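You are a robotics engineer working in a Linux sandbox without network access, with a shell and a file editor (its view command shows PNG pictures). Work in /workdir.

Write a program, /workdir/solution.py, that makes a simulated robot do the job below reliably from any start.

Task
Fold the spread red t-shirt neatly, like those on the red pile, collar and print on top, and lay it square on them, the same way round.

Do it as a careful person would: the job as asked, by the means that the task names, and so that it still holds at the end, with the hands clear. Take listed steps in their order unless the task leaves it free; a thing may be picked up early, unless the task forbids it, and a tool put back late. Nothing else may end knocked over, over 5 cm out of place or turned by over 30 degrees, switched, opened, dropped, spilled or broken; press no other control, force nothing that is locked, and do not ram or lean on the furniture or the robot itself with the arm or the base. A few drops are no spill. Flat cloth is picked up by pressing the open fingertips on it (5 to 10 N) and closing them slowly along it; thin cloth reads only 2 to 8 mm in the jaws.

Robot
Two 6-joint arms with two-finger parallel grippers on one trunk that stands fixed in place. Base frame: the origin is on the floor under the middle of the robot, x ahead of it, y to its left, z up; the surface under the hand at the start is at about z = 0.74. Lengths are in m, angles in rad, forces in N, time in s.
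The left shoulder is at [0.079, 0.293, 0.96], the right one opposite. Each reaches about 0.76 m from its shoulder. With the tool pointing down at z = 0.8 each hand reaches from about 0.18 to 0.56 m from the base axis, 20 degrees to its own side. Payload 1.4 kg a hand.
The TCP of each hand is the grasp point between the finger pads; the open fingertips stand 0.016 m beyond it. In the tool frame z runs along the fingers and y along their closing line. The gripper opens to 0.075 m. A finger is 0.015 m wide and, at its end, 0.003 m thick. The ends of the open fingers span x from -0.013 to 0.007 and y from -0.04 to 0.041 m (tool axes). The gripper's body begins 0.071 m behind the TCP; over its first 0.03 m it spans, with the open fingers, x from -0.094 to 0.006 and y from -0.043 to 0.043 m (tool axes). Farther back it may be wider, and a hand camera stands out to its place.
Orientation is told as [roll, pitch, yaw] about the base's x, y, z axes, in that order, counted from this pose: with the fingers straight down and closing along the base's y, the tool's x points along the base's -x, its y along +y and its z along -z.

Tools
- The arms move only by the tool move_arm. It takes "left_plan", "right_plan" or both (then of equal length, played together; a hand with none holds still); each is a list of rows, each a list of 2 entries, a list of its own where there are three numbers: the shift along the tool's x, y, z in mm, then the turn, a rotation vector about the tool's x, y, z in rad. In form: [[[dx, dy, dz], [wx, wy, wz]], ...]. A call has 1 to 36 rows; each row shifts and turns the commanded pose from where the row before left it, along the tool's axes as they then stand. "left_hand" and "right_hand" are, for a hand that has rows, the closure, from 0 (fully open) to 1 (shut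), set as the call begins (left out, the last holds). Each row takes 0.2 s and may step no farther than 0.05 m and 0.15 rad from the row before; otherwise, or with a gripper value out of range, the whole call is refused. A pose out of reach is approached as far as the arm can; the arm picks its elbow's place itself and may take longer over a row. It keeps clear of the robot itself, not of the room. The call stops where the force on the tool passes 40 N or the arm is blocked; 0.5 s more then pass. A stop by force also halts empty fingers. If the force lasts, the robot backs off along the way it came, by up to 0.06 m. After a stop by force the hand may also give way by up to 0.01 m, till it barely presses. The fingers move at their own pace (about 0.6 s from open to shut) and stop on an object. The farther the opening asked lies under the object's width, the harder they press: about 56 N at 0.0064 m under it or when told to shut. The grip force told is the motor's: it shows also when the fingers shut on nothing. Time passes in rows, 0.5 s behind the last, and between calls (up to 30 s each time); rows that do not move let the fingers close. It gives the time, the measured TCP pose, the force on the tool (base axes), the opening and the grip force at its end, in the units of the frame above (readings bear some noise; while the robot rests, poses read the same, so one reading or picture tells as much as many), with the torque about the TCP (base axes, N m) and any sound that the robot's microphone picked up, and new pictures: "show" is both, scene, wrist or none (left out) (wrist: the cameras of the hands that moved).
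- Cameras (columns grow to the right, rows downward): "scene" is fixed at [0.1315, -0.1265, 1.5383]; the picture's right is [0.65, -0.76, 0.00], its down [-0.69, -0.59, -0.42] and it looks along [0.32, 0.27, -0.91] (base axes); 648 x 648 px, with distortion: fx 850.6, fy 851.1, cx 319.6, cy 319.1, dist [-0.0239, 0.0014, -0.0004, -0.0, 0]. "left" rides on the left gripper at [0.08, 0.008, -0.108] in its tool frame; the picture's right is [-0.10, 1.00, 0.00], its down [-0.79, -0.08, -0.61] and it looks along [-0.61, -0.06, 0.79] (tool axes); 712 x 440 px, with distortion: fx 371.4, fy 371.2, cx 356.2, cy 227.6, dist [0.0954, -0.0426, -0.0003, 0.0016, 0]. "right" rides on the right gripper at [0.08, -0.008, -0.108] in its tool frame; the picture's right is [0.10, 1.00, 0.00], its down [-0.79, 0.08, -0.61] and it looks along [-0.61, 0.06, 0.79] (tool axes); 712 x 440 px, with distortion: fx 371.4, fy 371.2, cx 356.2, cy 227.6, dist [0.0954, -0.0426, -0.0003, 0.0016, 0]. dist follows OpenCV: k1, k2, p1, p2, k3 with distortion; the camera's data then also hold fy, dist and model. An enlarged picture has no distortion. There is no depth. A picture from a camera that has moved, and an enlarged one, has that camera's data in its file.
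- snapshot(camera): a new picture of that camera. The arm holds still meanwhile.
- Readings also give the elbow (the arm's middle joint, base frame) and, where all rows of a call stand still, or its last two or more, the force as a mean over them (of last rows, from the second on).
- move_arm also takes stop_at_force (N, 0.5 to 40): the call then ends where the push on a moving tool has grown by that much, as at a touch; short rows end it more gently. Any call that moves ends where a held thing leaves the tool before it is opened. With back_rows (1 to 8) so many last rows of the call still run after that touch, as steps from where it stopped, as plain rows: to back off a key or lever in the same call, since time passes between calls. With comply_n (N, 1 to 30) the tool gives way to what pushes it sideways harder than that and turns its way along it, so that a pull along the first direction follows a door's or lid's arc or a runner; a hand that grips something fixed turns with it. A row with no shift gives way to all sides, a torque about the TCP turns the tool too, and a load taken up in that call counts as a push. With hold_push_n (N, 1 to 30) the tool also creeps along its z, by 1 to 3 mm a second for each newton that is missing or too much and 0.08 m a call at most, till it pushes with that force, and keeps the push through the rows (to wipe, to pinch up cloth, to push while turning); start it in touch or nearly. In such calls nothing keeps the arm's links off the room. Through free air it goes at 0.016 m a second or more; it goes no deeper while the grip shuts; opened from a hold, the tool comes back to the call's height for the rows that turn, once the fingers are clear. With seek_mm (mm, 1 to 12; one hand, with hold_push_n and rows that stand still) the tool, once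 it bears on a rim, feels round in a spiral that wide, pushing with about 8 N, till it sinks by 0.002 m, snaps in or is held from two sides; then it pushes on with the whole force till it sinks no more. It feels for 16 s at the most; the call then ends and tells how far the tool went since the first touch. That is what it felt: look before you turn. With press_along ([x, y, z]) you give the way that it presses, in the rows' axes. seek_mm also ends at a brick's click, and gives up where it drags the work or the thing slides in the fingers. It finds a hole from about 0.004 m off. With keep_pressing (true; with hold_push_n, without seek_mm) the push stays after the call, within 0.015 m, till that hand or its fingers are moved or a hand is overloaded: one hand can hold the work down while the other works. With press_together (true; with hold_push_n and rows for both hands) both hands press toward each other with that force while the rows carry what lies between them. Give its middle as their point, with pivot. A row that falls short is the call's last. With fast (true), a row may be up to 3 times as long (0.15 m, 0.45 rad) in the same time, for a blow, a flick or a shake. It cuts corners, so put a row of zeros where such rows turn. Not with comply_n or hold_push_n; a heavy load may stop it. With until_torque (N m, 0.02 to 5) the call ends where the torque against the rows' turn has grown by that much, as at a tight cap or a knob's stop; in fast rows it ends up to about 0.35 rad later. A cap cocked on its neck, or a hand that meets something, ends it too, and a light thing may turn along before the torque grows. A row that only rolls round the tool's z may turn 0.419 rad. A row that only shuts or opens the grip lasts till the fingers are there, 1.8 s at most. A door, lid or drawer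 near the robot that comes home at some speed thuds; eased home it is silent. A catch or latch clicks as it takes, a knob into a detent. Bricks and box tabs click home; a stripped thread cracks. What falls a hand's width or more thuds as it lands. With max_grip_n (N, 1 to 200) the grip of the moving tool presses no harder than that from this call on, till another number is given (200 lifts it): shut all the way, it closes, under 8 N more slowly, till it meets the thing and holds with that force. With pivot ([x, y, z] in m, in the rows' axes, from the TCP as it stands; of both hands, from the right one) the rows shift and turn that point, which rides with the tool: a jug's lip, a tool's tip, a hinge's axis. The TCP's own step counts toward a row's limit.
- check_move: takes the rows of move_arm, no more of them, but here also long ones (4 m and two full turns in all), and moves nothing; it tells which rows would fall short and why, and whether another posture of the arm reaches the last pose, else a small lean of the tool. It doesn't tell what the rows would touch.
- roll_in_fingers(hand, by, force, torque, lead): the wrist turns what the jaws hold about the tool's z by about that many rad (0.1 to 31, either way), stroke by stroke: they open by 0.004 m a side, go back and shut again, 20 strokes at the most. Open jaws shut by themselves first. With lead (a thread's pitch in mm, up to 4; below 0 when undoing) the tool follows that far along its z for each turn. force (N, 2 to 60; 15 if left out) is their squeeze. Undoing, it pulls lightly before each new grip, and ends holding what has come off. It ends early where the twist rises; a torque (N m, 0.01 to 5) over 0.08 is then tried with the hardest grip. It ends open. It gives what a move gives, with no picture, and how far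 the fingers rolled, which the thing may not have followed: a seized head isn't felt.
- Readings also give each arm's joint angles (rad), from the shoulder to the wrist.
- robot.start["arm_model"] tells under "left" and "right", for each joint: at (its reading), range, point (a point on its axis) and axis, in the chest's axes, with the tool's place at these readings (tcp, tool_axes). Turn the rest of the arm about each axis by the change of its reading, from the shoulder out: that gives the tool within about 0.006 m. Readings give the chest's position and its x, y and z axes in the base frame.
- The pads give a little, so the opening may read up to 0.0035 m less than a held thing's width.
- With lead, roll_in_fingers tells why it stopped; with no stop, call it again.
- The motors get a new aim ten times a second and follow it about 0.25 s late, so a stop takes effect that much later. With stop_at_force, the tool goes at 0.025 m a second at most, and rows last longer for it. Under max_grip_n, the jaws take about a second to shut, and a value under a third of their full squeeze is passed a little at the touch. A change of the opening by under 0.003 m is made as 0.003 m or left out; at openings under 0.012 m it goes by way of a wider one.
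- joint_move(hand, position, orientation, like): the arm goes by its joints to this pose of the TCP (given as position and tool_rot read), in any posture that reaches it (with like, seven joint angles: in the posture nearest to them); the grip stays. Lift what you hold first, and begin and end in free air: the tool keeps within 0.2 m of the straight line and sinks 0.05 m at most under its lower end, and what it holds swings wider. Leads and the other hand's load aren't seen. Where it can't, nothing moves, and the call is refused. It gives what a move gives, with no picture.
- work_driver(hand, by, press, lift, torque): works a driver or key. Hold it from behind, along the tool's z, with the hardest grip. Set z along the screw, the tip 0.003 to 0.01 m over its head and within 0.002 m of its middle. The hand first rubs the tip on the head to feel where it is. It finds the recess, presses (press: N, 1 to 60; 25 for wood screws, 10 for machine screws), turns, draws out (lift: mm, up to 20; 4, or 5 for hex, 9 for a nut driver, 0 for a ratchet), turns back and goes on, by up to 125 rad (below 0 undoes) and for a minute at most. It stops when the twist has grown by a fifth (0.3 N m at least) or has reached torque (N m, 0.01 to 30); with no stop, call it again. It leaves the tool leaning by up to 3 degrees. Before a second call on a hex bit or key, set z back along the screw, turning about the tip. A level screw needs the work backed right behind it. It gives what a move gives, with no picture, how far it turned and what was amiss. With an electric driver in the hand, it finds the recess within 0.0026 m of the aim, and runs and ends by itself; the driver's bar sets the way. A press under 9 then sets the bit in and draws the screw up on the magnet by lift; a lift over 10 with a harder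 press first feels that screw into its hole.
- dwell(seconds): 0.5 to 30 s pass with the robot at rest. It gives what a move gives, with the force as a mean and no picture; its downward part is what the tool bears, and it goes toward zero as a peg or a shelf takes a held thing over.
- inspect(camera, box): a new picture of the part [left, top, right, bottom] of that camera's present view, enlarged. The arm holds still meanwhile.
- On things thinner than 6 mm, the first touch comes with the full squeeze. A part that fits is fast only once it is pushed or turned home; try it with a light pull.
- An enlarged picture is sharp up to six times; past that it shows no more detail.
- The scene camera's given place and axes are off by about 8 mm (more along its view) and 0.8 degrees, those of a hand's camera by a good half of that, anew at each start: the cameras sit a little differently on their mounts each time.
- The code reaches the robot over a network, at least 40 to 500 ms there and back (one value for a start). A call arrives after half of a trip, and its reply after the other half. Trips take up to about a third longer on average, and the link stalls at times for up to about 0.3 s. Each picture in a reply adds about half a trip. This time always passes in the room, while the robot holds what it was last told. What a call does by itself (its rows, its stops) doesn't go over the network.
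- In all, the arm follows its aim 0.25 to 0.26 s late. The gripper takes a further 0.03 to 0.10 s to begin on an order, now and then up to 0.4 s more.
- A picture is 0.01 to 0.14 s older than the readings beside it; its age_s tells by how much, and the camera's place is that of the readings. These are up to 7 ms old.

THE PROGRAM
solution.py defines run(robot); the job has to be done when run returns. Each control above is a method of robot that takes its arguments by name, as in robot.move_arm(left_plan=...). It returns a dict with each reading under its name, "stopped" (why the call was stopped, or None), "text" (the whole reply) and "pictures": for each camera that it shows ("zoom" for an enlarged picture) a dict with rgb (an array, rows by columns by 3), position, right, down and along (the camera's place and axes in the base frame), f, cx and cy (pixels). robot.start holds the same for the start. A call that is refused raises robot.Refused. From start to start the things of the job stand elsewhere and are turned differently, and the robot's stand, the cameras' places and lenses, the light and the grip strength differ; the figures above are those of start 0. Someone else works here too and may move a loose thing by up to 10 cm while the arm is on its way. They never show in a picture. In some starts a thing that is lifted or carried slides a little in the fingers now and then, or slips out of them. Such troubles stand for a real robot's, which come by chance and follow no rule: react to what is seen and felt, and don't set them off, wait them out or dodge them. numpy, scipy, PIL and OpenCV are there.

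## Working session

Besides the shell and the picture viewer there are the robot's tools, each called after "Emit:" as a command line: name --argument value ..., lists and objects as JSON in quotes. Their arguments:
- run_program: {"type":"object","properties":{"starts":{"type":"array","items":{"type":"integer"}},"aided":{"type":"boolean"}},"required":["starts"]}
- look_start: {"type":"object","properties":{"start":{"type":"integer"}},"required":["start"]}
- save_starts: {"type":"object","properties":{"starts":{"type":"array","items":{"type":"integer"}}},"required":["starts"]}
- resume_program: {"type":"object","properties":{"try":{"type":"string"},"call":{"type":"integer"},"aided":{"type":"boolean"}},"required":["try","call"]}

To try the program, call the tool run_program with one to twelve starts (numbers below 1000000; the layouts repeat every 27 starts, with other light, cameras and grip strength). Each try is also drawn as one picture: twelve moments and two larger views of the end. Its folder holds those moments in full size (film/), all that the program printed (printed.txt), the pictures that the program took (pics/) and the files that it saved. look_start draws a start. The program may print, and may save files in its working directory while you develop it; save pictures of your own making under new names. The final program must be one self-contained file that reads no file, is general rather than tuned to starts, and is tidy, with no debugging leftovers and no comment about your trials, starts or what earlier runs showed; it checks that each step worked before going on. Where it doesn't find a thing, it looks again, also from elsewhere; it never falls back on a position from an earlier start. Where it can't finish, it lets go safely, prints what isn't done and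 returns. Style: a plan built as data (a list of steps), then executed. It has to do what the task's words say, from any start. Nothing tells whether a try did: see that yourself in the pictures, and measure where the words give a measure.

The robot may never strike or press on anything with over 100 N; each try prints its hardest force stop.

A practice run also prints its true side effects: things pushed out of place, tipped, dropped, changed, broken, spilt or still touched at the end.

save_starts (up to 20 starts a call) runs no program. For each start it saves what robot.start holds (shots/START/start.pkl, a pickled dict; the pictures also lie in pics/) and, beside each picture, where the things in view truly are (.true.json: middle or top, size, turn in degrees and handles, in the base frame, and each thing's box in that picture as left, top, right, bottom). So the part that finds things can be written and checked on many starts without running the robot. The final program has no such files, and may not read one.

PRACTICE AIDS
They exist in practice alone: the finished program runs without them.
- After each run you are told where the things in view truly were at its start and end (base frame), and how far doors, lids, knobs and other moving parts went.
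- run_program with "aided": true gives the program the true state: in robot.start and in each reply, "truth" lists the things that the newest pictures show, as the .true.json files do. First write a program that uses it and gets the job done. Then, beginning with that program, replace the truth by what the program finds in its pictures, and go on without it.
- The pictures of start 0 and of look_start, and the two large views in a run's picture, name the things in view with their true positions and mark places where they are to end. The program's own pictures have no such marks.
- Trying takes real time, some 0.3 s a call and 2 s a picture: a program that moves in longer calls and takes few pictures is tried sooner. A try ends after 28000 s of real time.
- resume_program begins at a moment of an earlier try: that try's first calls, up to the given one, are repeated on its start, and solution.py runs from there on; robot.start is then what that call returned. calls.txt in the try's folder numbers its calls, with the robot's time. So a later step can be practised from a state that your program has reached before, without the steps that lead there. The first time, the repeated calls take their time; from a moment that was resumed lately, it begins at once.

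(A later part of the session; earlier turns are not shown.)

Emit:
run_program --starts '[0,1,2,3,4,5,8,13,17,21,22,24]' --aided true

```text
start 0: the program ran to its end; ended at 177 s after 64 calls; force stops 0; side effects: none; picture: runs/015_start0/film.png
truly, at the start (base frame, m): small red t-shirt middle [0.491, 0.054, 0.742], its own corners (two of the hem, then the upper outer ends) [[0.21, -0.093, 0.742], [0.257, 0.268, 0.743], [0.653, 0.309, 0.743], [0.581, -0.235, 0.743]], the middle of its top edge [0.713, 0.025, 0.742], 100% lying open; folded red t-shirt middle [0.333, -0.411, 0.771], turned -89.0 degrees; folded red t-shirt middle [0.33, -0.407, 0.75], turned -91.0 degrees
truly, at the end (base frame, m): small red t-shirt middle [0.479, -0.002, 0.748], its own corners (two of the hem, then the upper outer ends) [[0.73, -0.011, 0.77], [0.727, -0.043, 0.751], [0.395, 0.048, 0.758], [0.39, -0.036, 0.776]], the middle of its top edge [0.26, 0.023, 0.742], 46% lying open; folded red t-shirt middle [0.333, -0.411, 0.771], turned -89.0 degrees; folded red t-shirt middle [0.33, -0.407, 0.75], turned -91.0 degrees
Not done: fold the chest over - the cloth could not be pinched

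start 1: the program ran to its end; ended at 139 s after 62 calls; force stops 0; side effects: none; picture: runs/015_start1/film.png
truly, at the start (base frame, m): small red t-shirt middle [0.467, 0.059, 0.742], its own corners (two of the hem, then the upper outer ends) [[0.246, -0.17, 0.742], [0.177, 0.189, 0.743], [0.54, 0.352, 0.743], [0.643, -0.187, 0.743]], the middle of its top edge [0.687, 0.101, 0.742], 100% lying open; folded red t-shirt middle [0.332, -0.411, 0.771], turned -89.0 degrees; folded red t-shirt middle [0.329, -0.408, 0.75], turned -91.0 degrees
truly, at the end (base frame, m): small red t-shirt middle [0.485, 0.007, 0.749], its own corners (two of the hem, then the upper outer ends) [[0.74, -0.005, 0.761], [0.737, -0.019, 0.755], [0.403, 0.045, 0.76], [0.394, -0.045, 0.764]], the middle of its top edge [0.266, 0.025, 0.742], 44% lying open; folded red t-shirt middle [0.332, -0.411, 0.771], turned -89.0 degrees; folded red t-shirt middle [0.329, -0.408, 0.75], turned -91.0 degrees
Not done: fold the chest over - the cloth could not be pinched

start 2: the program ran to its end; ended at 169 s after 79 calls; force stops 1, the hardest at 40 N; side effects: none; picture: runs/015_start2/film.png
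truly, at the start (base frame, m): small red t-shirt middle [0.49, 0.011, 0.742], its own corners (two of the hem, then the upper outer ends) [[0.242, -0.186, 0.742], [0.22, 0.178, 0.743], [0.6, 0.293, 0.743], [0.633, -0.255, 0.743]], the middle of its top edge [0.714, 0.025, 0.742], 100% lying open; folded red t-shirt middle [0.332, -0.461, 0.771], turned -89.0 degrees; folded red t-shirt middle [0.329, -0.458, 0.75], turned -91.0 degrees
truly, at the end (base frame, m): small red t-shirt middle [0.471, 0.002, 0.748], its own corners (two of the hem, then the upper outer ends) [[0.723, 0.003, 0.755], [0.721, -0.004, 0.751], [0.39, 0.05, 0.76], [0.349, -0.059, 0.76]], the middle of its top edge [0.256, -0.007, 0.742], 43% lying open; folded red t-shirt middle [0.332, -0.461, 0.771], turned -89.0 degrees; folded red t-shirt middle [0.329, -0.458, 0.75], turned -91.0 degrees
Not done: fold the chest over - the cloth could not be pinched

start 3: the program ran to its end; ended at 148 s after 64 calls; force stops 0; side effects: none; picture: runs/015_start3/film.png
truly, at the start (base frame, m): small red t-shirt middle [0.467, 0.096, 0.742], its own corners (two of the hem, then the upper outer ends) [[0.216, -0.098, 0.742], [0.199, 0.267, 0.743], [0.581, 0.376, 0.743], [0.606, -0.172, 0.743]], the middle of its top edge [0.691, 0.106, 0.742], 100% lying open; folded red t-shirt middle [0.382, -0.411, 0.771], turned -89.0 degrees; folded red t-shirt middle [0.379, -0.408, 0.75], turned -91.0 degrees
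truly, at the end (base frame, m): small red t-shirt middle [0.483, -0.008, 0.748], its own corners (two of the hem, then the upper outer ends) [[0.73, -0.043, 0.754], [0.727, -0.062, 0.754], [0.406, 0.04, 0.759], [0.376, -0.069, 0.768]], the middle of its top edge [0.267, 0.029, 0.742], 46% lying open; folded red t-shirt middle [0.382, -0.411, 0.771], turned -89.0 degrees; folded red t-shirt middle [0.379, -0.408, 0.75], turned -91.0 degrees
Not done: fold the chest over - the cloth could not be pinched

start 4: the program ran to its end; ended at 164 s after 64 calls; force stops 0; side effects: none; picture: runs/015_start4/film.png
truly, at the start (base frame, m): small red t-shirt middle [0.486, 0.088, 0.742], its own corners (two of the hem, then the upper outer ends) [[0.179, 0.008, 0.742], [0.307, 0.349, 0.743], [0.702, 0.3, 0.743], [0.509, -0.214, 0.743]], the middle of its top edge [0.696, 0.009, 0.742], 100% lying open; folded red t-shirt middle [0.332, -0.411, 0.771], turned -89.0 degrees; folded red t-shirt middle [0.329, -0.408, 0.75], turned -91.0 degrees
truly, at the end (base frame, m): small red t-shirt middle [0.472, -0.001, 0.748], its own corners (two of the hem, then the upper outer ends) [[0.72, -0.022, 0.757], [0.715, -0.07, 0.755], [0.403, 0.043, 0.759], [0.37, -0.057, 0.761]], the middle of its top edge [0.256, 0.03, 0.742], 45% lying open; folded red t-shirt middle [0.332, -0.411, 0.771], turned -89.0 degrees; folded red t-shirt middle [0.329, -0.408, 0.75], turned -91.0 degrees
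Not done: fold the chest over - the cloth could not be pinched

start 5: the program ran to its end; ended at 148 s after 60 calls; force stops 2, the hardest at 40 N; side effects: none; picture: runs/015_start5/film.png
truly, at the start (base frame, m): small red t-shirt middle [0.456, -0.009, 0.742], its own corners (two of the hem, then the upper outer ends) [[0.228, -0.23, 0.742], [0.171, 0.13, 0.743], [0.538, 0.282, 0.743], [0.624, -0.26, 0.743]], the middle of its top edge [0.677, 0.027, 0.742], 100% lying open; folded red t-shirt middle [0.332, -0.511, 0.771], turned -89.0 degrees; folded red t-shirt middle [0.329, -0.508, 0.75], turned -91.0 degrees
truly, at the end (base frame, m): small red t-shirt middle [0.476, -0.02, 0.748], its own corners (two of the hem, then the upper outer ends) [[0.719, -0.001, 0.751], [0.724, -0.067, 0.754], [0.396, 0.037, 0.757], [0.371, -0.039, 0.781]], the middle of its top edge [0.259, 0.025, 0.742], 42% lying open; folded red t-shirt middle [0.332, -0.511, 0.771], turned -89.0 degrees; folded red t-shirt middle [0.329, -0.508, 0.75], turned -91.0 degrees
Not done: fold the chest over - the cloth could not be pinched

start 8: the program ran to its end; ended at 78 s after 32 calls; force stops 0; side effects: none; picture: runs/015_start8/film.png
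truly, at the start (base frame, m): small red t-shirt middle [0.51, 0.151, 0.742], its own corners (two of the hem, then the upper outer ends) [[0.228, 0.006, 0.742], [0.278, 0.367, 0.743], [0.673, 0.405, 0.743], [0.598, -0.139, 0.743]], the middle of its top edge [0.732, 0.12, 0.742], 100% lying open; folded red t-shirt middle [0.382, -0.361, 0.771], turned -89.0 degrees; folded red t-shirt middle [0.379, -0.358, 0.75], turned -91.0 degrees
truly, at the end (base frame, m): small red t-shirt middle [0.483, 0.08, 0.742], its own corners (two of the hem, then the upper outer ends) [[0.656, -0.184, 0.742], [0.294, -0.17, 0.742], [0.227, 0.216, 0.744], [0.761, 0.198, 0.742]], the middle of its top edge [0.488, 0.301, 0.742], 100% lying open; folded red t-shirt middle [0.382, -0.361, 0.771], turned -89.0 degrees; folded red t-shirt middle [0.379, -0.358, 0.75], turned -91.0 degrees
Not done: fold the near side in - the cloth could not be pinched

start 13: the program ran to its end; ended at 144 s after 65 calls; force stops 2, the hardest at 40 N; side effects: none; picture: runs/015_start13/film.png
truly, at the start (base frame, m): small red t-shirt middle [0.432, 0.043, 0.742], its own corners (two of the hem, then the upper outer ends) [[0.173, -0.141, 0.742], [0.171, 0.224, 0.743], [0.558, 0.318, 0.743], [0.56, -0.231, 0.743]], the middle of its top edge [0.656, 0.044, 0.742], 100% lying open; folded red t-shirt middle [0.332, -0.461, 0.771], turned -89.0 degrees; folded red t-shirt middle [0.329, -0.458, 0.75], turned -91.0 degrees
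truly, at the end (base frame, m): small red t-shirt middle [0.481, 0.003, 0.749], its own corners (two of the hem, then the upper outer ends) [[0.735, -0.017, 0.758], [0.728, -0.054, 0.757], [0.402, 0.041, 0.76], [0.384, -0.039, 0.769]], the middle of its top edge [0.264, 0.044, 0.742], 44% lying open; folded red t-shirt middle [0.332, -0.461, 0.771], turned -89.0 degrees; folded red t-shirt middle [0.329, -0.458, 0.75], turned -91.0 degrees
Not done: fold the chest over - the cloth could not be pinched

start 17: the program ran to its end; ended at 175 s after 76 calls; force stops 0; side effects: none; picture: runs/015_start17/film.png
truly, at the start (base frame, m): small red t-shirt middle [0.492, 0.136, 0.742], its own corners (two of the hem, then the upper outer ends) [[0.241, -0.058, 0.742], [0.224, 0.306, 0.743], [0.606, 0.416, 0.743], [0.632, -0.132, 0.743]], the middle of its top edge [0.716, 0.147, 0.742], 100% lying open; folded red t-shirt middle [0.332, -0.361, 0.771], turned -89.0 degrees; folded red t-shirt middle [0.329, -0.358, 0.75], turned -91.0 degrees
truly, at the end (base frame, m): small red t-shirt middle [0.46, 0.004, 0.747], its own corners (two of the hem, then the upper outer ends) [[0.708, 0.016, 0.76], [0.712, -0.046, 0.767], [0.365, 0.052, 0.757], [0.347, -0.049, 0.768]], the middle of its top edge [0.242, 0.001, 0.742], 50% lying open; folded red t-shirt middle [0.332, -0.361, 0.771], turned -89.0 degrees; folded red t-shirt middle [0.329, -0.358, 0.75], turned -91.0 degrees
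Not done: fold the chest over - the cloth could not be pinched

start 21: the program ran to its end; ended at 113 s after 52 calls; force stops 0; side effects: none; picture: runs/015_start21/film.png
truly, at the start (base frame, m): small red t-shirt middle [0.464, -0.013, 0.742], its own corners (two of the hem, then the upper outer ends) [[0.21, -0.203, 0.742], [0.199, 0.162, 0.743], [0.583, 0.265, 0.743], [0.599, -0.284, 0.743]], the middle of its top edge [0.688, -0.006, 0.742], 100% lying open; folded red t-shirt middle [0.332, -0.461, 0.771], turned -89.0 degrees; folded red t-shirt middle [0.329, -0.458, 0.75], turned -91.0 degrees
truly, at the end (base frame, m): small red t-shirt middle [0.411, 0.012, 0.745], its own corners (two of the hem, then the upper outer ends) [[0.544, -0.245, 0.742], [0.328, -0.243, 0.755], [0.41, 0.102, 0.764], [0.654, 0.138, 0.741]], the middle of its top edge [0.381, 0.235, 0.742], 80% lying open; folded red t-shirt middle [0.332, -0.461, 0.771], turned -89.0 degrees; folded red t-shirt middle [0.329, -0.458, 0.75], turned -91.0 degrees
Not done: fold the far side in - the cloth could not be pinched

start 22: the program ran to its end; ended at 169 s after 70 calls; force stops 0; side effects: none; picture: runs/015_start22/film.png
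truly, at the start (base frame, m): small red t-shirt middle [0.46, -0.077, 0.742], its own corners (two of the hem, then the upper outer ends) [[0.165, -0.196, 0.742], [0.248, 0.159, 0.743], [0.646, 0.161, 0.743], [0.521, -0.373, 0.743]], the middle of its top edge [0.678, -0.128, 0.742], 100% lying open; folded red t-shirt middle [0.332, -0.561, 0.771], turned -89.0 degrees; folded red t-shirt middle [0.329, -0.558, 0.75], turned -91.0 degrees
truly, at the end (base frame, m): small red t-shirt middle [0.474, -0.003, 0.748], its own corners (two of the hem, then the upper outer ends) [[0.73, 0.0, 0.754], [0.715, -0.076, 0.754], [0.395, 0.017, 0.758], [0.365, -0.042, 0.761]], the middle of its top edge [0.255, 0.027, 0.742], 51% lying open; folded red t-shirt middle [0.332, -0.561, 0.771], turned -89.0 degrees; folded red t-shirt middle [0.329, -0.558, 0.75], turned -91.0 degrees
Not done: fold the chest over - the cloth could not be pinched

start 24: the program ran to its end; ended at 126 s after 51 calls; force stops 0; side effects: none; picture: runs/015_start24/film.png
truly, at the start (base frame, m): small red t-shirt middle [0.529, -0.121, 0.742], its own corners (two of the hem, then the upper outer ends) [[0.284, -0.323, 0.742], [0.256, 0.041, 0.743], [0.634, 0.163, 0.743], [0.677, -0.384, 0.743]], the middle of its top edge [0.752, -0.103, 0.742], 100% lying open; folded red t-shirt middle [0.382, -0.561, 0.771], turned -89.0 degrees; folded red t-shirt middle [0.379, -0.558, 0.75], turned -91.0 degrees
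truly, at the end (base frame, m): small red t-shirt middle [0.405, 0.019, 0.744], its own corners (two of the hem, then the upper outer ends) [[0.554, -0.239, 0.742], [0.332, -0.231, 0.756], [0.409, 0.123, 0.755], [0.639, 0.133, 0.742]], the middle of its top edge [0.381, 0.239, 0.742], 77% lying open; folded red t-shirt middle [0.382, -0.561, 0.771], turned -89.0 degrees; folded red t-shirt middle [0.379, -0.558, 0.75], turned -91.0 degrees
Not done: fold the far side in - the cloth could not be pinched
```

```bash
cd /workdir; cat runs/015_start0/log.txt | cut -c1-260
```

```text
variant {'slow': 0, 'drop': 0.002, 'op': 0.04, 'out': 0.013, 'push': 6, 'lift': 0.05, 'side_op': 0.06, 'sh_l': 0.083, 'sh_stride': 0.025, 'gain': 0.004, 'top': 0.97}
=== find the shirt and the pile
#1 [2.8] n=9 show=both l [0.329 0.439 0.949] a[-1.1 -0.  -0. ] F[-2, -2, -2] g0.0751 0.1 | r [ 0.299 -0.463  0.959] a[ 0.06 -0.13 -0.23] F[-3, 1, -1] g0.0751 0.1
#2 [8.0] n=16 show=wrist l [0.435 0.287 0.899] a[-1.9   0.01  0.3 ] F[-3, -1, -1] g0.0751 0.1 | r [ 0.434 -0.132  0.899] a[ 1.9  -0.01  0.29] F[-2, -2, 0] g0.0751 0.1
#3 [11.1] n=8 show=wrist l [0.316 0.251 0.899] a[-0.91 -0.   -0.  ] F[1, 0, 0] g0.0751 0.0 | r [ 0.315 -0.091  0.901] a[0.91 0.   0.  ] F[-3, -3, 0] g0.0751 0.1
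#4 [14.2] n=8 show=wrist l [0.306 0.229 0.852] a[-0.01 -0.01 -0.1 ] F[-2, 0, 0] g0.0751 0.1 | r [ 0.308 -0.069  0.85 ] a[ 0.01  0.   -0.1 ] F[-3, -1, 2] g0.0751 0.1
#5 [17.2] n=8 show=wrist l [0.437 0.214 0.9  ] a[ 1.   -0.01  0.01] F[-6, 0, -1] g0.0751 0.0 | r [ 0.433 -0.067  0.901] a[-1.    0.01  0.  ] F[-6, -4, -2] g0.0751 0.0
#6 [20.9] n=11 show=wrist l [0.536 0.225 0.842] a[-0.4   0.    0.12] F[-10, 2, -1] g0.0751 0.1 | r [ 0.538 -0.093  0.841] a[0.39 0.   0.2 ] F[5, 2, 1] g0.0751 0.2
  * survey 0.005 0.7628 [-0.434  0.739 -0.148  0.886  0.492 -2.682] [-0.163  0.931  0.626 -0.619 -0.922  2.82 ] shirt [ 0.228  0.092 -0.123  1.     1.     1.     1.   ] pile [ 0.311 -0.412  0.114  0.242  0.206]
    truth in own frame: own [[0.005, -0.186], [0.007, 0.178], [0.395, 0.268], [0.39, -0.281]] neck [ 0.489 -0.007] top 0.747
    truth pile [([0.333, -0.411, 0.771], -89.0), ([0.33, -0.407, 0.75], -91.0)]
=== turn the shirt sideways
#7 [25.9] n=13 left_hand=0.92 right_hand=0.92 l [0.628 0.205 0.752] a[-1.25  0.23  0.14] F[-11, 3, 2] g0.0054 0.1 | r [ 0.258 -0.064  0.75 ] a[-0.45 -0.11 -0.1 ] F[0, 0, 0] g0.0054 0.0
#8 [27.7] n=4 hold_push_n=4 l [0.632 0.205 0.742] a[-1.24  0.23  0.14] F[-9, 2, 0] g0.0054 0.0 | r [ 0.26  -0.061  0.741] a[-0.45 -0.1  -0.09] F[-2, 0, 2] g0.0054 0.0
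#9 [34.3] n=27 hold_push_n=2 l [0.338 0.156 0.739] a[ 0.45 -0.02  0.01] F[5, 0, 7] g0.0054 0.1 | r [ 0.635 -0.183  0.735] a[ 1.24 -0.27  0.17] F[-7, -2, 2] g0.0054 0.0
#10 [35.9] n=3 hold_push_n=2 l [0.329 0.154 0.739] a[ 0.45 -0.02  0.01] F[5, -1, 4] g0.0054 0.1 | r [ 0.639 -0.18   0.735] a[ 1.25 -0.28  0.18] F[-6, -2, 4] g0.0054 0.0
#11 [37.5] n=3  l [0.331 0.155 0.812] a[ 0.44 -0.02  0.  ] F[0, 0, -2] g0.0054 0.1 | r [ 0.639 -0.181  0.803] a[ 1.25 -0.32  0.2 ] F[6, 1, 0] g0.0054 0.1
#12 [42.3] n=19 show=both l [0.33  0.437 0.952] a[-1.1 -0.  -0. ] F[-2, -1, -1] g0.0054 0.1 | r [ 0.329 -0.439  0.945] a[ 1.1   0.01 -0.01] F[4, -1, 0] g0.0054 0.2
  * look 0.9833 shirt [ 0.479 -0.23   1.524  1.     1.     1.     1.   ]
    truth in own frame: own [[-0.011, -0.184], [-0.006, 0.178], [0.382, 0.267], [0.372, -0.281]] neck [ 0.474 -0.008] top 0.747
=== fold the near side in
#13 [47.6] n=17 show=wrist right_hand=0.47 left_hand=0.47 l [0.254 0.168 0.757] a[-2.47  0.05  0.35] F[-4, 1, 0] g0.0405 0.1 | r [ 0.306 -0.201  0.76 ] a[ 1.53 -0.06 -0.01] F[2, 2, 0] g0.0405 0.0
  * hover [ 0.478 -0.232  1.523] shirt [ 0.479 -0.23   1.524  1.     1.     1.     1.   ]
#14 [49.6] n=3  l [0.251 0.169 0.755] a[-2.48  0.04  0.35] F[0, 0, 0] g0.0405 0.1 | r [ 0.306 -0.2    0.755] a[ 1.52 -0.05 -0.  ] F[-1, 0, 1] g0.0405 0.0
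#15 [51.8] n=6 hold_push_n=6 l [0.25  0.165 0.742] a[-2.48  0.05  0.34] F[1, 2, 5] g0.0405 0.0 | r [ 0.307 -0.2    0.737] a[ 1.52 -0.05 -0.  ] F[0, -1, 1] g0.0405 0.0
#16 [53.6] n=4 show=both hold_push_n=6 right_hand=1.0 left_hand=1.0 l [0.257 0.151 0.742] a[-2.47  0.06  0.34] F[-1, 3, 8] g0.0027 55.8 | r [ 0.321 -0.202  0.736] a[ 1.52 -0.04 -0.  ] F[-3, -1, 6] g0.002 55.8
  * pinched 0.889 {'right': array([0.023, 0.157]), 'left': array([0.372, 0.238])} shirt [ 0.476 -0.233  1.52   1.     1.     1.     1.   ]
    truth in own frame: own [[-0.011, -0.178], [0.001, 0.153], [0.373, 0.246], [0.373, -0.28]] neck [ 0.476 -0.007] top 0.757
#17 [59.7] n=21 show=wrist l [0.536 0.134 0.753] a[-0.63  0.01  0.07] F[-10, 4, 0] g0.0027 56.0 | r [ 0.433 -0.206  0.753] a[ 1.52 -0.01  0.01] F[-4, -1, 0] g0.002 56.4
#18 [61.3] n=1  l [0.52  0.141 0.75 ] a[-0.62 -0.    0.01] F[10, -4, -1] g0.0027 56.1 | r [ 0.43  -0.207  0.754] a[1.52 0.   0.  ] F[1, 1, -2] g0.002 55.9
#19 [62.4] n=1  l [0.534 0.135 0.768] a[-0.62  0.01  0.07] F[-7, 2, 0] g0.0027 55.7 | r [ 0.43  -0.208  0.757] a[ 1.52 -0.    0.  ] F[2, 1, -1] g0.002 56.1
#20 [64.0] n=2 right_hand=0.6 left_hand=0.6 l [0.534 0.135 0.768] a[-0.61  0.01  0.07] F[0, 0, 1] g0.0296 0.1 | r [ 0.428 -0.208  0.758] a[ 1.52  0.01 -0.  ] F[2, 0, -2] g0.0303 0.1
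#21 [65.6] n=3  l [0.54  0.136 0.852] a[-0.62  0.04  0.17] F[8, -3, 1] g0.0296 0.1 | r [ 0.437 -0.21   0.848] a[ 1.52 -0.   -0.  ] F[0, -1, -1] g0.0303 0.0
#22 [68.6] n=9 show=both l [0.325 0.439 0.946] a[-1.1   0.01  0.  ] F[4, 2, 1] g0.0296 0.0 | r [ 0.328 -0.439  0.947] a[ 1.1 -0.  -0. ] F[0, 0, -2] g0.0303 0.0
  * look 0.9666 shirt [ 0.47  -0.232  1.513  0.093  0.087  1.     1.   ]
    truth in own frame: own [[-0.011, -0.184], [-0.002, 0.015], [0.354, -0.065], [0.375, -0.283]] neck [ 0.474 -0.009] top 0.767
=== draw the shirt closer
#23 [72.2] n=9 left_hand=0.92 right_hand=0.92 l [0.427 0.18  0.769] a[-0.33 -0.   -0.01] F[0, 0, 1] g0.0051 0.0 | r [ 0.409 -0.169  0.768] a[ 0.27  0.   -0.01] F[1, 0, 1] g0.0061 0.1
#24 [74.0] n=4 hold_push_n=4 l [0.426 0.182 0.756] a[-0.33 -0.   -0.02] F[-1, 1, 1] g0.0051 0.0 | r [ 0.407 -0.169  0.757] a[ 0.27  0.   -0.02] F[0, 0, 1] g0.0061 0.0
#25 [75.7] n=4 hold_push_n=4 l [0.426 0.181 0.746] a[-0.33 -0.   -0.01] F[0, 0, 1] g0.0051 0.0 | r [ 0.407 -0.17   0.744] a[ 0.27  0.   -0.02] F[-1, 0, 1] g0.0061 0.1
#26 [78.3] n=8 hold_push_n=2 l [0.294 0.173 0.74 ] a[-0.27  0.01 -0.01] F[4, -1, 6] g0.0051 0.0 | r [ 0.297 -0.169  0.738] a[ 0.33 -0.01  0.02] F[4, 0, 8] g0.0061 0.1
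#27 [79.4] n=1 hold_push_n=2 l [0.281 0.175 0.741] a[-0.27 -0.01 -0.03] F[4, -2, 8] g0.0051 0.1 | r [ 0.281 -0.172  0.738] a[ 0.33  0.01 -0.02] F[5, 1, 7] g0.0061 0.1
#28 [81.0] n=3  l [0.282 0.176 0.816] a[-0.26 -0.01 -0.04] F[0, 0, -2] g0.0051 0.0 | r [ 0.282 -0.169  0.812] a[ 0.33  0.   -0.02] F[2, 0, -1] g0.0061 0.0
#29 [83.3] n=7 show=both l [0.327 0.44  0.942] a[-1.1  -0.01 -0.  ] F[-6, -2, -3] g0.0051 0.0 | r [ 0.326 -0.445  0.944] a[ 1.09  0.01 -0.  ] F[-4, 3, -2] g0.0061 0.0
  * look 0.9283 shirt [ 0.355 -0.228  1.558  0.089  0.089  1.     1.   ]
    truth in own frame: own [[-0.008, -0.192], [-0.002, 0.01], [0.344, -0.056], [0.38, -0.284]] neck [ 0.47  -0.006] top 0.763
=== fold the far side in
#30 [87.6] n=12 show=wrist right_hand=0.47 left_hand=0.47 l [0.608 0.154 0.768] a[-0.59 -0.04  0.35] F[-11, 3, 1] g0.0401 0.1 | r [ 0.535 -0.209  0.764] a[ 1.56  0.04 -0.  ] F[3, 1, 2] g0.0401 0.0
  * hover [ 0.362 -0.232  1.557] shirt [ 0.355 -0.228  1.558  0.089  0.089  1.     1.   ]
#31 [89.7] n=3  l [0.604 0.155 0.752] a[-0.58 -0.05  0.33] F[-6, 1, 0] g0.0401 0.1 | r [ 0.528 -0.208  0.754] a[ 1.56  0.06 -0.  ] F[3, 1, 1] g0.0401 0.2
#32 [91.8] n=6 hold_push_n=6 l [0.61  0.153 0.74 ] a[-0.58 -0.05  0.33] F[-7, 2, 1] g0.0401 0.2 | r [ 0.528 -0.207  0.738] a[1.56 0.05 0.  ] F[-2, 0, 2] g0.0401 0.1
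#33 [93.6] n=4 show=both hold_push_n=6 right_hand=1.0 left_hand=1.0 l [0.607 0.139 0.74 ] a[-0.57 -0.05  0.35] F[-4, 1, 4] g0.0031 55.6 | r [ 0.514 -0.208  0.733] a[ 1.56  0.05 -0.  ] F[4, 2, 4] g0.0034 56.0
  * pinched 0.9273 {'right': array([ 0.02 , -0.144]), 'left': array([ 0.367, -0.238])} shirt [ 0.37  -0.229  1.571  0.089  0.089  1.     1.   ]
    truth in own frame: own [[-0.008, -0.158], [0.001, 0.009], [0.348, -0.058], [0.366, -0.258]] neck [ 0.475 -0.013] top 0.764
#34 [99.8] n=22 show=wrist l [0.346 0.13  0.749] a[-2.57  0.03 -0.  ] F[0, 0, 7] g0.0031 55.8 | r [ 0.428 -0.206  0.751] a[1.57 0.   0.  ] F[2, 1, 2] g0.0034 55.8
#35 [101.5] n=1  l [0.339 0.138 0.753] a[-2.57  0.01 -0.  ] F[0, -1, -2] g0.0031 55.6 | r [ 0.427 -0.208  0.753] a[ 1.57  0.01 -0.  ] F[-2, 0, 0] g0.0034 55.6
#36 [103.0] n=2 right_hand=0.6 left_hand=0.6 l [0.333 0.142 0.753] a[-2.58 -0.01  0.01] F[1, -1, -1] g0.0299 0.1 | r [ 0.429 -0.208  0.755] a[1.57 0.01 0.  ] F[0, 1, -1] g0.0303 0.1
#37 [104.6] n=3  l [0.319 0.145 0.842] a[-2.57 -0.02  0.  ] F[0, 2, -2] g0.0299 0.0 | r [ 0.418 -0.209  0.844] a[ 1.57 -0.   -0.01] F[-3, -1, -2] g0.0303 0.0
#38 [108.4] n=14 show=both l [0.333 0.436 0.95 ] a[-1.11 -0.   -0.01] F[-4, -2, -2] g0.0299 0.1 | r [ 0.331 -0.437  0.952] a[ 1.1  -0.01  0.  ] F[-3, 2, -2] g0.0303 0.1
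  * look 0.924 shirt [ 0.366 -0.225  1.59   0.086  0.074  0.095  0.09 ]
    truth in own frame: own [[0.005, -0.082], [-0.002, 0.005], [0.335, -0.053], [0.338, 0.028]] neck [ 0.47  -0.027] top 0.779
=== turn the collar toward the robot
#39 [113.8] n=18 left_hand=0.92 right_hand=0.92 l [0.357 0.217 0.765] a[-1.47 -0.02  0.  ] F[0, 0, 2] g0.0058 0.0 | r [ 0.361 -0.098  0.759] a[-0.27 -0.01 -0.01] F[1, 0, 1] g0.0065 0.1
#40 [116.1] n=4 hold_push_n=4 l [0.356 0.217 0.753] a[-1.47 -0.01 -0.01] F[0, 1, 1] g0.0058 0.2 | r [ 0.36  -0.099  0.746] a[-0.27 -0.02 -0.01] F[0, 0, 1] g0.0061 0.0
#41 [117.8] n=4 hold_push_n=4 l [0.355 0.217 0.741] a[-1.47 -0.01 -0.01] F[-2, 1, 2] g0.0058 0.0 | r [ 0.358 -0.099  0.738] a[-0.27 -0.02 -0.01] F[-1, 0, 4] g0.0061 0.6
#42 [122.5] n=17 hold_push_n=2 l [0.286 0.001 0.74 ] a[ 0.08 -0.06 -0.02] F[2, 0, 2] g0.0058 0.1 | r [ 0.611 -0.007  0.741] a[ 1.26 -0.31  0.39] F[6, 4, 3] g0.0061 0.1
#43 [124.1] n=3  l [0.286 0.001 0.816] a[ 0.07 -0.08 -0.  ] F[1, 0, -2] g0.0058 0.1 | r [ 0.608 -0.01   0.805] a[ 1.26 -0.34  0.41] F[-4, -3, -2] g0.0061 0.0
#44 [127.6] n=12 show=both l [0.327 0.442 0.947] a[-1.09  0.    0.  ] F[-4, -2, -2] g0.0058 0.0 | r [ 0.334 -0.44   0.947] a[ 1.1  -0.01  0.01] F[-3, 2, -3] g0.0061 0.1
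  * look 0.9269 shirt [ 0.736 -0.02   3.049  0.083  0.081  0.091  0.083]
    truth in own frame: own [[0.002, -0.014], [0.005, 0.024], [0.343, -0.037], [0.341, 0.046]] neck [ 0.478 -0.003] top 0.776
=== fold the chest over
#45 [131.9] n=12 show=wrist left_hand=0.47 right_hand=0.47 l [0.273 0.103 0.759] a[-1.66  0.04  0.44] F[-1, -1, 2] g0.0398 0.0 | r [ 0.255 -0.059  0.765] a[ 1.48 -0.04  0.44] F[0, 1, 2] g0.0401 0.2
  * hover [ 0.736 -0.02   3.049] shirt [ 0.736 -0.02   3.049  0.083  0.081  0.091  0.083]
#46 [133.5] n=1  l [0.274 0.107 0.757] a[-1.67  0.05  0.45] F[2, -2, 0] g0.0398 0.0 | r [ 0.261 -0.06   0.756] a[ 1.48 -0.05  0.44] F[-2, -1, 2] g0.0401 0.0
#47 [135.7] n=6 hold_push_n=6 l [0.273 0.103 0.743] a[-1.67  0.04  0.45] F[0, 1, 3] g0.0398 0.1 | r [ 0.26  -0.059  0.742] a[ 1.49 -0.05  0.44] F[-2, -3, 5] g0.0401 0.2
#48 [137.4] n=4 show=both hold_push_n=6 left_hand=1.0 right_hand=1.0 l [0.268 0.104 0.741] a[-1.67 -0.03  0.44] F[-7, 4, 10] g0.0 42.7 | r [ 0.264 -0.057  0.741] a[ 1.49 -0.    0.44] F[-4, -2, 4] g0.0017 56.5
  * pinched 0.9487 {'left': array([ 0.469, -0.079]), 'right': array([0.457, 0.081])} shirt [ 0.727 -0.024  3.037  0.083  0.081  0.091  0.083]
    truth in own frame: own [[-0.002, -0.013], [-0.002, 0.019], [0.337, -0.037], [0.334, 0.047]] neck [0.469 0.001] top 0.776
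#49 [139.7] n=2 left_hand=0.6 right_hand=0.6 l [0.256 0.105 0.743] a[-1.67 -0.08  0.44] F[-7, 3, 12] g0.0292 0.1 | r [ 0.273 -0.053  0.741] a[ 1.49 -0.03  0.45] F[-4, -1, 3] g0.0299 0.5
#50 [141.3] n=3  l [0.266 0.099 0.831] a[-1.67  0.05  0.46] F[2, 1, -4] g0.0299 0.1 | r [ 0.264 -0.049  0.832] a[ 1.49 -0.06  0.45] F[0, 0, -3] g0.0299 0.1
#51 [144.3] n=10 show=both l [0.33  0.441 0.952] a[-1.1   0.01 -0.01] F[-3, -1, -1] g0.0299 0.1 | r [ 0.33 -0.44  0.95] a[ 1.09 -0.   -0.  ] F[-4, 2, -1] g0.0299 0.0
  * look 0.917 shirt [ 0.735 -0.024  3.035  0.089  0.083  0.093  0.08 ]
    truth in own frame: own [[0.007, -0.012], [0.006, 0.02], [0.346, -0.035], [0.342, 0.049]] neck [0.479 0.001] top 0.776
#52 [148.3] n=11 show=wrist left_hand=0.47 right_hand=0.47 l [0.277 0.108 0.76 ] a[-1.68  0.05  0.44] F[1, -1, 2] g0.0401 0.2 | r [ 0.256 -0.055  0.76 ] a[ 1.46 -0.05  0.43] F[0, 1, 2] g0.0398 0.1
  * hover [ 0.735 -0.024  3.035] shirt [ 0.735 -0.024  3.035  0.089  0.083  0.093  0.08 ]
#53 [151.0] n=6 hold_push_n=6 l [0.273 0.105 0.744] a[-1.68  0.04  0.44] F[-1, 2, 2] g0.0401 0.1 | r [ 0.254 -0.055  0.743] a[ 1.46 -0.04  0.42] F[0, -1, 1] g0.0398 0.1
#54 [152.7] n=4 show=both hold_push_n=6 left_hand=1.0 right_hand=1.0 l [0.288 0.101 0.741] a[-1.67  0.04  0.43] F[-3, 2, 7] g0.0 43.2 | r [ 0.271 -0.052  0.741] a[ 1.46 -0.04  0.43] F[-3, -3, 4] g0.0017 56.1
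  * pinched 0.9644 {'left': array([ 0.45 , -0.075]), 'right': array([0.45 , 0.078])} shirt [ 0.726 -0.023  3.031  0.089  0.083  0.093  0.08 ]
    truth in own frame: own [[-0.002, -0.013], [-0.003, 0.019], [0.337, -0.034], [0.333, 0.05]] neck [0.469 0.003] top 0.776
#55 [155.0] n=2 left_hand=0.6 right_hand=0.6 l [0.297 0.097 0.743] a[-1.67  0.07  0.44] F[-2, 0, 4] g0.0299 0.1 | r [ 0.277 -0.049  0.742] a[ 1.46 -0.06  0.44] F[-2, -2, 4] g0.0296 0.1
#56 [156.5] n=3  l [0.283 0.098 0.833] a[-1.67  0.06  0.44] F[-2, 2, -1] g0.0299 0.0 | r [ 0.265 -0.05   0.83 ] a[ 1.47 -0.06  0.44] F[1, -1, -3] g0.0296 0.0
#57 [159.5] n=10 show=both l [0.328 0.439 0.947] a[-1.11 -0.   -0.  ] F[-5, -2, -2] g0.0299 0.0 | r [ 0.325 -0.438  0.951] a[ 1.09  0.01 -0.  ] F[-4, 2, -2] g0.0296 0.1
  * look 0.8946 shirt [ 0.735 -0.021  3.037  0.092  0.084  0.09   0.079]
    truth in own frame: own [[0.006, -0.01], [0.006, 0.023], [0.346, -0.033], [0.342, 0.051]] neck [0.478 0.004] top 0.776
#58 [163.5] n=11 show=wrist left_hand=0.47 right_hand=0.47 l [0.279 0.11  0.756] a[-1.67  0.05  0.44] F[-1, -1, 2] g0.0401 0.1 | r [ 0.264 -0.055  0.759] a[ 1.47 -0.05  0.43] F[0, 1, 1] g0.0398 0.1
  * hover [ 0.735 -0.021  3.037] shirt [ 0.735 -0.021  3.037  0.092  0.084  0.09   0.079]
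#59 [165.1] n=1  l [0.277 0.11  0.759] a[-1.68  0.05  0.45] F[1, -2, -2] g0.0401 0.0 | r [ 0.257 -0.057  0.756] a[ 1.47 -0.05  0.44] F[2, 1, -2] g0.0398 0.0
#60 [167.2] n=6 hold_push_n=6 l [0.278 0.104 0.749] a[-1.68  0.06  0.46] F[-2, 1, 2] g0.0401 0.1 | r [ 0.257 -0.05   0.747] a[ 1.47 -0.05  0.45] F[-1, -2, 3] g0.0398 0.1
#61 [169.0] n=4 show=both hold_push_n=6 left_hand=1.0 right_hand=1.0 l [0.293 0.1   0.742] a[-1.68  0.06  0.46] F[-3, 1, 1] g0.0 42.7 | r [ 0.274 -0.048  0.742] a[ 1.46 -0.05  0.46] F[-1, -2, 2] g0.0 42.5
  * pinched 0.9765 {'left': array([ 0.444, -0.073]), 'right': array([0.447, 0.077])} shirt [ 0.727 -0.021  3.032  0.092  0.084  0.09   0.079]
    truth in own frame: own [[-0.002, -0.01], [-0.003, 0.022], [0.337, -0.032], [0.333, 0.052]] neck [0.469 0.006] top 0.776
#62 [171.6] n=2 left_hand=0.6 right_hand=0.6 l [0.297 0.099 0.743] a[-1.68  0.07  0.46] F[-3, 1, 1] g0.0299 0.1 | r [ 0.275 -0.047  0.742] a[ 1.47 -0.06  0.46] F[-2, -2, 2] g0.0299 0.0
#63 [173.2] n=3  l [0.287 0.101 0.831] a[-1.68  0.06  0.45] F[-1, -2, -2] g0.0299 0.2 | r [ 0.265 -0.044  0.828] a[ 1.47 -0.06  0.46] F[1, 0, -2] g0.0299 0.1
#64 [176.2] n=10 show=both l [0.328 0.439 0.948] a[-1.11 -0.   -0.  ] F[-5, -2, -2] g0.0299 0.1 | r [ 0.33  -0.443  0.949] a[ 1.1 -0.  -0. ] F[-4, 2, -2] g0.0299 0.1
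  * look 0.9099 shirt [ 0.736 -0.02   3.039  0.093  0.085  0.089  0.078]
    truth in own frame: own [[0.006, -0.008], [0.006, 0.024], [0.346, -0.032], [0.342, 0.052]] neck [0.477 0.006] top 0.776
```

View /workdir/runs/015_start0/film.png

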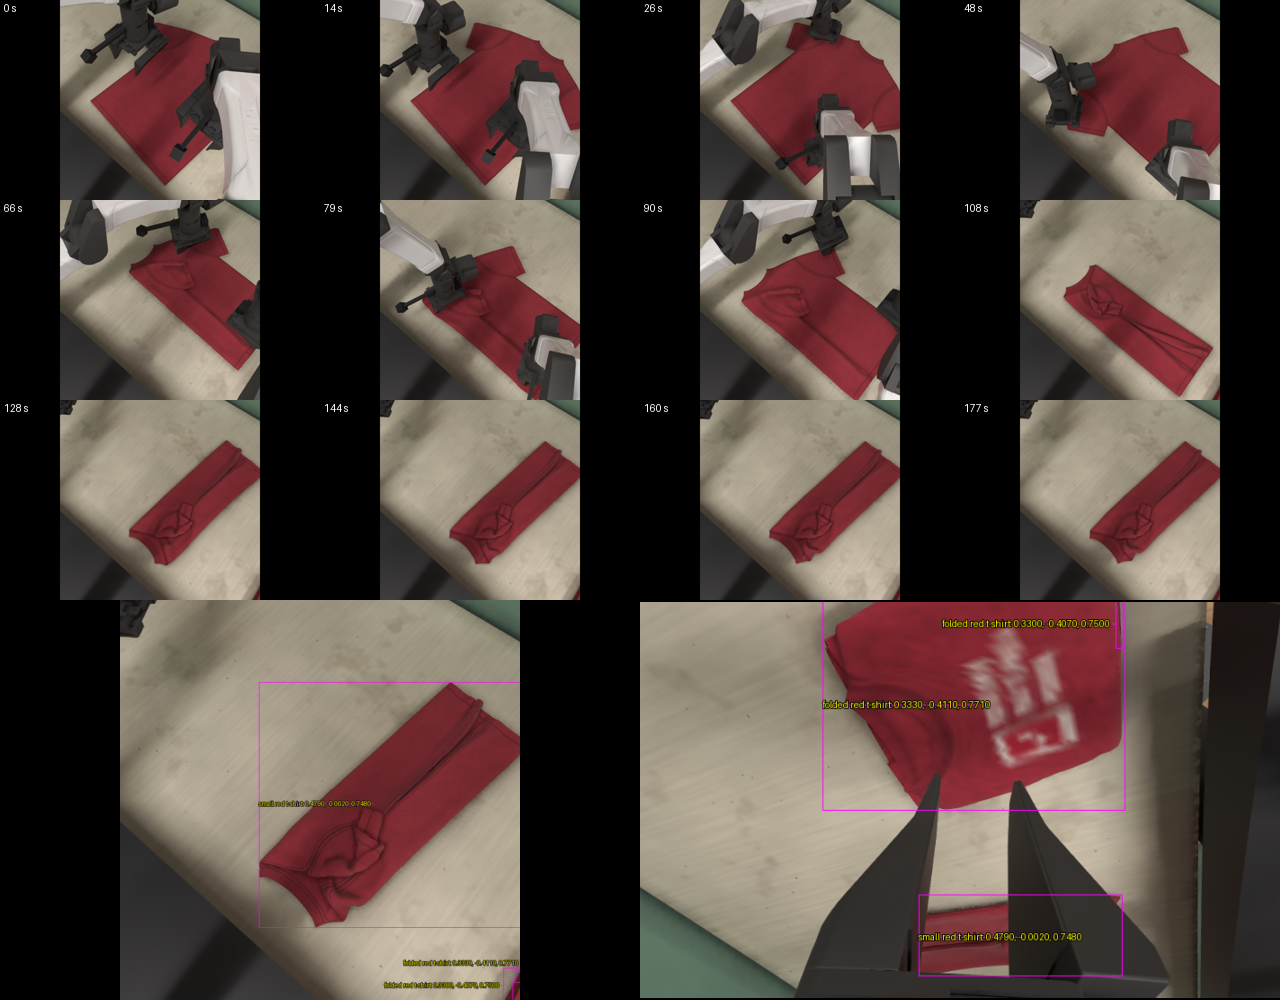

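```bash
cd /workdir; cat dev/tops.py; cat dev/mont.py; ls runs/015_start0 runs/015_start0/v
```

```text
import sys,glob; sys.path.insert(0,'dev')
from vis import *
# usage: tops.py run idx,idx,.. [cols] [res]
run=sys.argv[1]; idx=[int(i) for i in sys.argv[2].split(',')]; cols=int(sys.argv[3]) if len(sys.argv)>3 else 4; res=float(sys.argv[4]) if len(sys.argv)>4 else 0.0015
box=[float(v) for v in sys.argv[5].split(',')] if len(sys.argv)>5 else [0.15,0.78,-0.35,0.35]
ims=[]
dirs=sorted([d for r in run.split('+') for d in glob.glob(f'runs/{r}*')],key=lambda d:(d[:8],int(d.split('start')[1].split('_')[0])))
for i in idx:
  for d in dirs:
    fs=sorted(glob.glob(d+'/pics/*_scene.png'))
    if not -len(fs)<=i<len(fs): im=np.zeros_like(ims[-1]); ims.append(im); continue
    im=top(load(fs[i]),z=0.748,x0=box[0],x1=box[1],y0=box[2],y1=box[3],res=res)
    im=np.clip(im*(135/np.percentile(im[...,2],75))*1.25,0,255).astype(np.uint8)
    im=grid(im,x1=box[1],y1=box[3],res=res,step=0.1)
    cv2.putText(im,d.split('start')[1]+' '+fs[i][-13:-10],(50,35),0,.6,(255,255,0),2); ims.append(im)
while len(ims)%cols: ims.append(ims[0]*0)
cv2.imwrite('dev/m.png',np.vstack([np.hstack(ims[i:i+cols]) for i in range(0,len(ims),cols)]))
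import sys,cv2,numpy as np
def mont(files,out,cols=3,h=440):
    ims=[]
    for f in files:
        im=cv2.imread(f); s=h/im.shape[0]
        im=cv2.resize(im,None,fx=s,fy=s,interpolation=cv2.INTER_AREA)
        cv2.putText(im,f.split('/')[-1][:-4],(5,18),0,.55,(0,255,255),1)
        ims.append(im)
    w=max(i.shape[1] for i in ims)
    ims=[cv2.copyMakeBorder(i,0,h-i.shape[0],0,w-i.shape[1],0) for i in ims]
    while len(ims)%cols: ims.append(ims[0]*0)
    cv2.imwrite(out,np.vstack([np.hstack(ims[i:i+cols]) for i in range(0,len(ims),cols)]))
if __name__=='__main__':
    mont(sys.argv[4:],sys.argv[1],int(sys.argv[2]),int(sys.argv[3]))
runs/015_start0:
calls.txt
film
film.png
log.txt
pics
printed.txt
solution.py
v

runs/015_start0/v:
001.pkl
001_left.png
001_right.png
001_scene.png
002.pkl
002_left.png
002_right.png
003.pkl
003_left.png
003_right.png
004.pkl
004_left.png
004_right.png
005.pkl
005_left.png
005_right.png
006.pkl
006_left.png
006_right.png
012.pkl
012_left.png
012_right.png
012_scene.png
013.pkl
013_left.png
013_right.png
016.pkl
016_left.png
016_right.png
016_scene.png
017.pkl
017_left.png
017_right.png
022.pkl
022_left.png
022_right.png
022_scene.png
029.pkl
029_left.png
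029_right.png
029_scene.png
030.pkl
030_left.png
030_right.png
033.pkl
033_left.png
033_right.png
033_scene.png
034.pkl
034_left.png
034_right.png
038.pkl
038_left.png
038_right.png
038_scene.png
044.pkl
044_left.png
044_right.png
044_scene.png
045.pkl
045_left.png
045_right.png
048.pkl
048_left.png
048_right.png
048_scene.png
051.pkl
051_left.png
051_right.png
051_scene.png
052.pkl
052_left.png
052_right.png
054.pkl
054_left.png
054_right.png
054_scene.png
057.pkl
057_left.png
057_right.png
057_scene.png
058.pkl
058_left.png
058_right.png
061.pkl
061_left.png
061_right.png
061_scene.png
064.pkl
064_left.png
064_right.png
064_scene.png
notes.pkl
```

```bash
cd /workdir; for s in 0 1 2 3 4 5 8 13 17 21 22 24; do echo "--- $s"; grep -A2 -E "\* survey" runs/015_start$s/log.txt | cut -c1-250; grep -E "      >" runs/015_start$s/log.txt | sort | uniq -c | cut -c1-250; done
```

```text
--- 0
  * survey 0.005 0.7628 [-0.434  0.739 -0.148  0.886  0.492 -2.682] [-0.163  0.931  0.626 -0.619 -0.922  2.82 ] shirt [ 0.228  0.092 -0.123  1.     1.     1.     1.   ] pile [ 0.311 -0.412  0.114  0.242  0.206]
    truth in own frame: own [[0.005, -0.186], [0.007, 0.178], [0.395, 0.268], [0.39, -0.281]] neck [ 0.489 -0.007] top 0.747
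    truth pile [([0.333, -0.411, 0.771], -89.0), ([0.33, -0.407, 0.75], -91.0)]
--- 1
  * survey 0.0139 0.5987 [-0.356  0.08   0.602  1.817  0.64   0.325] [-0.036  1.007 -0.71   3.005 -0.101 -2.638] shirt [0.202 0.015 0.19  1.    1.    1.    1.   ] pile [ 0.319 -0.42   0.086  0.241  0.201]
    truth in own frame: own [[0.008, -0.19], [0.008, 0.176], [0.396, 0.267], [0.395, -0.282]] neck [ 0.493 -0.007] top 0.747
    truth pile [([0.332, -0.411, 0.771], -89.0), ([0.329, -0.408, 0.75], -91.0)]
--- 2
  * survey 0.0078 0.7097 [-0.23   1.122 -0.639  1.875  1.175 -5.307] [ 0.143 -0.277  0.035 -1.674 -0.866  0.945] shirt [ 0.232 -0.001  0.078  1.     1.     1.     1.   ] pile [ 0.335 -0.457  0.111  0.224  0.202]
    truth in own frame: own [[-0.005, -0.185], [0.002, 0.18], [0.39, 0.265], [0.38, -0.284]] neck [ 0.482 -0.011] top 0.747
    truth pile [([0.332, -0.461, 0.771], -89.0), ([0.329, -0.458, 0.75], -91.0)]
      1       > stopped in row 12 (left hand): the force on the tool passed its limit at 40 N (the readings are from after the stop); the commanded pose is now the measured one
     44       > stops so far: 1, the hardest at 40 N
--- 3
  * survey 0.0169 0.6437 [-0.17   0.418  0.369  2.038  1.696 -1.363] [-0.07   1.075  0.314  1.259 -1.579  0.375] shirt [0.199 0.091 0.047 1.    1.    1.    1.   ] pile [ 0.368 -0.415  0.057  0.239  0.2  ]
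    truth in own frame: own [[0.008, -0.19], [0.008, 0.175], [0.395, 0.266], [0.394, -0.282]] neck [ 0.492 -0.009] top 0.747
    truth pile [([0.382, -0.411, 0.771], -89.0), ([0.379, -0.408, 0.75], -91.0)]
--- 4
  * survey 0.0104 0.7431 [-0.346  0.607 -1.076  1.016  0.317  3.032] [ 0.358 -0.456  0.217 -0.362  0.756  1.185] shirt [ 0.244  0.178 -0.356  1.     1.     1.     1.   ] pile [ 0.324 -0.412 -0.114  0.229  0.206]
    truth in own frame: own [[-0.002, -0.181], [-0.0, 0.183], [0.387, 0.274], [0.385, -0.275]] neck [ 0.483 -0.   ] top 0.747
    truth pile [([0.332, -0.411, 0.771], -89.0), ([0.329, -0.408, 0.75], -91.0)]
--- 5
  * survey 0.0146 0.9739 [ 0.347  0.47   0.479 -1.629  3.338  1.003] [ 0.324  1.25  -1.231  1.298  1.118  0.922] shirt [ 0.2   -0.044  0.156  1.     1.     1.     1.   ] pile [ 0.327 -0.519  0.005  0.227  0.201]
    truth in own frame: own [[-0.001, -0.188], [-0.002, 0.177], [0.384, 0.27], [0.385, -0.279]] neck [ 0.482 -0.003] top 0.747
    truth pile [([0.332, -0.511, 0.771], -89.0), ([0.329, -0.508, 0.75], -91.0)]
      1       > left hand out of reach, approached as far as the arm can: row 5 (row 5: the arm is stretched; short by 0.0 m and 0.0 rad)
      1       > left hand out of reach, approached as far as the arm can: row 6 (row 6: the arm is stretched; short by 0.0 m and 0.0 rad)
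      1       > stopped in row 2 (right hand): the force on the tool passed its limit at 40 N (the readings are from after the stop); the commanded pose is now the measured one
      1       > stopped in row 7 (left hand): the force on the tool passed its limit at 40 N (the readings are from after the stop); the commanded pose is now the measured one
     34       > stops so far: 1, the hardest at 40 N
      4       > stops so far: 2, the hardest at 40 N
--- 8
  * survey 0.0197 0.6579 [-0.313  0.336 -0.341  0.129  0.753 -0.927] [ 0.131  0.901  0.741 -1.713 -1.863  2.276] shirt [ 0.252  0.193 -0.137  1.     1.     1.     1.   ] pile [ 0.38  -0.356  0.038  0.242  0.214]
    truth in own frame: own [[0.002, -0.188], [0.002, 0.176], [0.388, 0.268], [0.388, -0.281]] neck [ 0.485 -0.007] top 0.747
    truth pile [([0.382, -0.361, 0.771], -89.0), ([0.379, -0.358, 0.75], -91.0)]
--- 13
  * survey 0.0265 0.7685 [-0.425 -0.514  0.124  0.121 -1.025 -1.172] [-0.243 -0.051  0.739  1.134 -0.622 -2.034] shirt [ 0.172  0.044 -0.001  1.     1.     1.     1.   ] pile [ 0.321 -0.477 -0.108  0.238  0.203]
    truth in own frame: own [[0.001, -0.185], [-0.001, 0.18], [0.386, 0.274], [0.388, -0.275]] neck [0.484 0.   ] top 0.747
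    truth pile [([0.332, -0.461, 0.771], -89.0), ([0.329, -0.458, 0.75], -91.0)]
      1       > stopped in row 3 (left hand): the force on the tool passed its limit at 40 N (the readings are from after the stop); the commanded pose is now the measured one
      1       > stopped in row 3 (right hand): the force on the tool passed its limit at 40 N (the readings are from after the stop); the commanded pose is now the measured one
     14       > stops so far: 1, the hardest at 40 N
      4       > stops so far: 2, the hardest at 40 N
--- 17
  * survey 0.005 0.7663 [-0.513  0.982 -0.152  0.956 -0.02  -1.859] [-0.154  0.745 -0.483 -2.078 -2.293 -2.244] shirt [0.234 0.128 0.053 1.    1.    1.    1.   ] pile [ 0.332 -0.358 -0.096  0.23   0.208]
    truth in own frame: own [[-0.003, -0.186], [-0.0, 0.178], [0.387, 0.268], [0.384, -0.281]] neck [ 0.483 -0.007] top 0.747
    truth pile [([0.332, -0.361, 0.771], -89.0), ([0.329, -0.358, 0.75], -91.0)]
--- 21
  * survey 0.0041 0.8527 [-0.126  0.523  0.325  0.533  1.332  1.661] [ 0.079  0.375 -0.771  0.963 -0.022 -0.935] shirt [ 0.2   -0.019  0.034  1.     1.     1.     1.   ] pile [ 0.321 -0.464 -0.128  0.234  0.208]
    truth in own frame: own [[0.004, -0.184], [0.006, 0.181], [0.393, 0.271], [0.39, -0.278]] neck [ 0.489 -0.003] top 0.747
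    truth pile [([0.332, -0.461, 0.771], -89.0), ([0.329, -0.458, 0.75], -91.0)]
--- 22
  * survey 0.0047 0.763 [-0.462  0.103 -0.417  0.215 -2.376  3.699] [ 0.171  0.415  0.752  0.152  1.36  -1.477] shirt [ 0.205 -0.025 -0.227  1.     1.     1.     1.   ] pile [ 0.332 -0.568 -0.014  0.244  0.207]
    truth in own frame: own [[-0.0, -0.176], [0.001, 0.189], [0.388, 0.281], [0.387, -0.268]] neck [0.484 0.006] top 0.747
    truth pile [([0.332, -0.561, 0.771], -89.0), ([0.329, -0.558, 0.75], -91.0)]
--- 24
  * survey 0.0103 0.8653 [-0.468  0.306 -0.372 -2.729 -1.66   0.626] [-0.453  0.947 -0.327 -0.94  -0.614  0.61 ] shirt [ 0.275 -0.139  0.072  1.     1.     1.     1.   ] pile [ 0.376 -0.561  0.023  0.233  0.205]
    truth in own frame: own [[-0.004, -0.184], [-0.006, 0.181], [0.38, 0.275], [0.383, -0.274]] neck [0.479 0.001] top 0.748
    truth pile [([0.382, -0.561, 0.771], -89.0), ([0.379, -0.558, 0.75], -91.0)]
```

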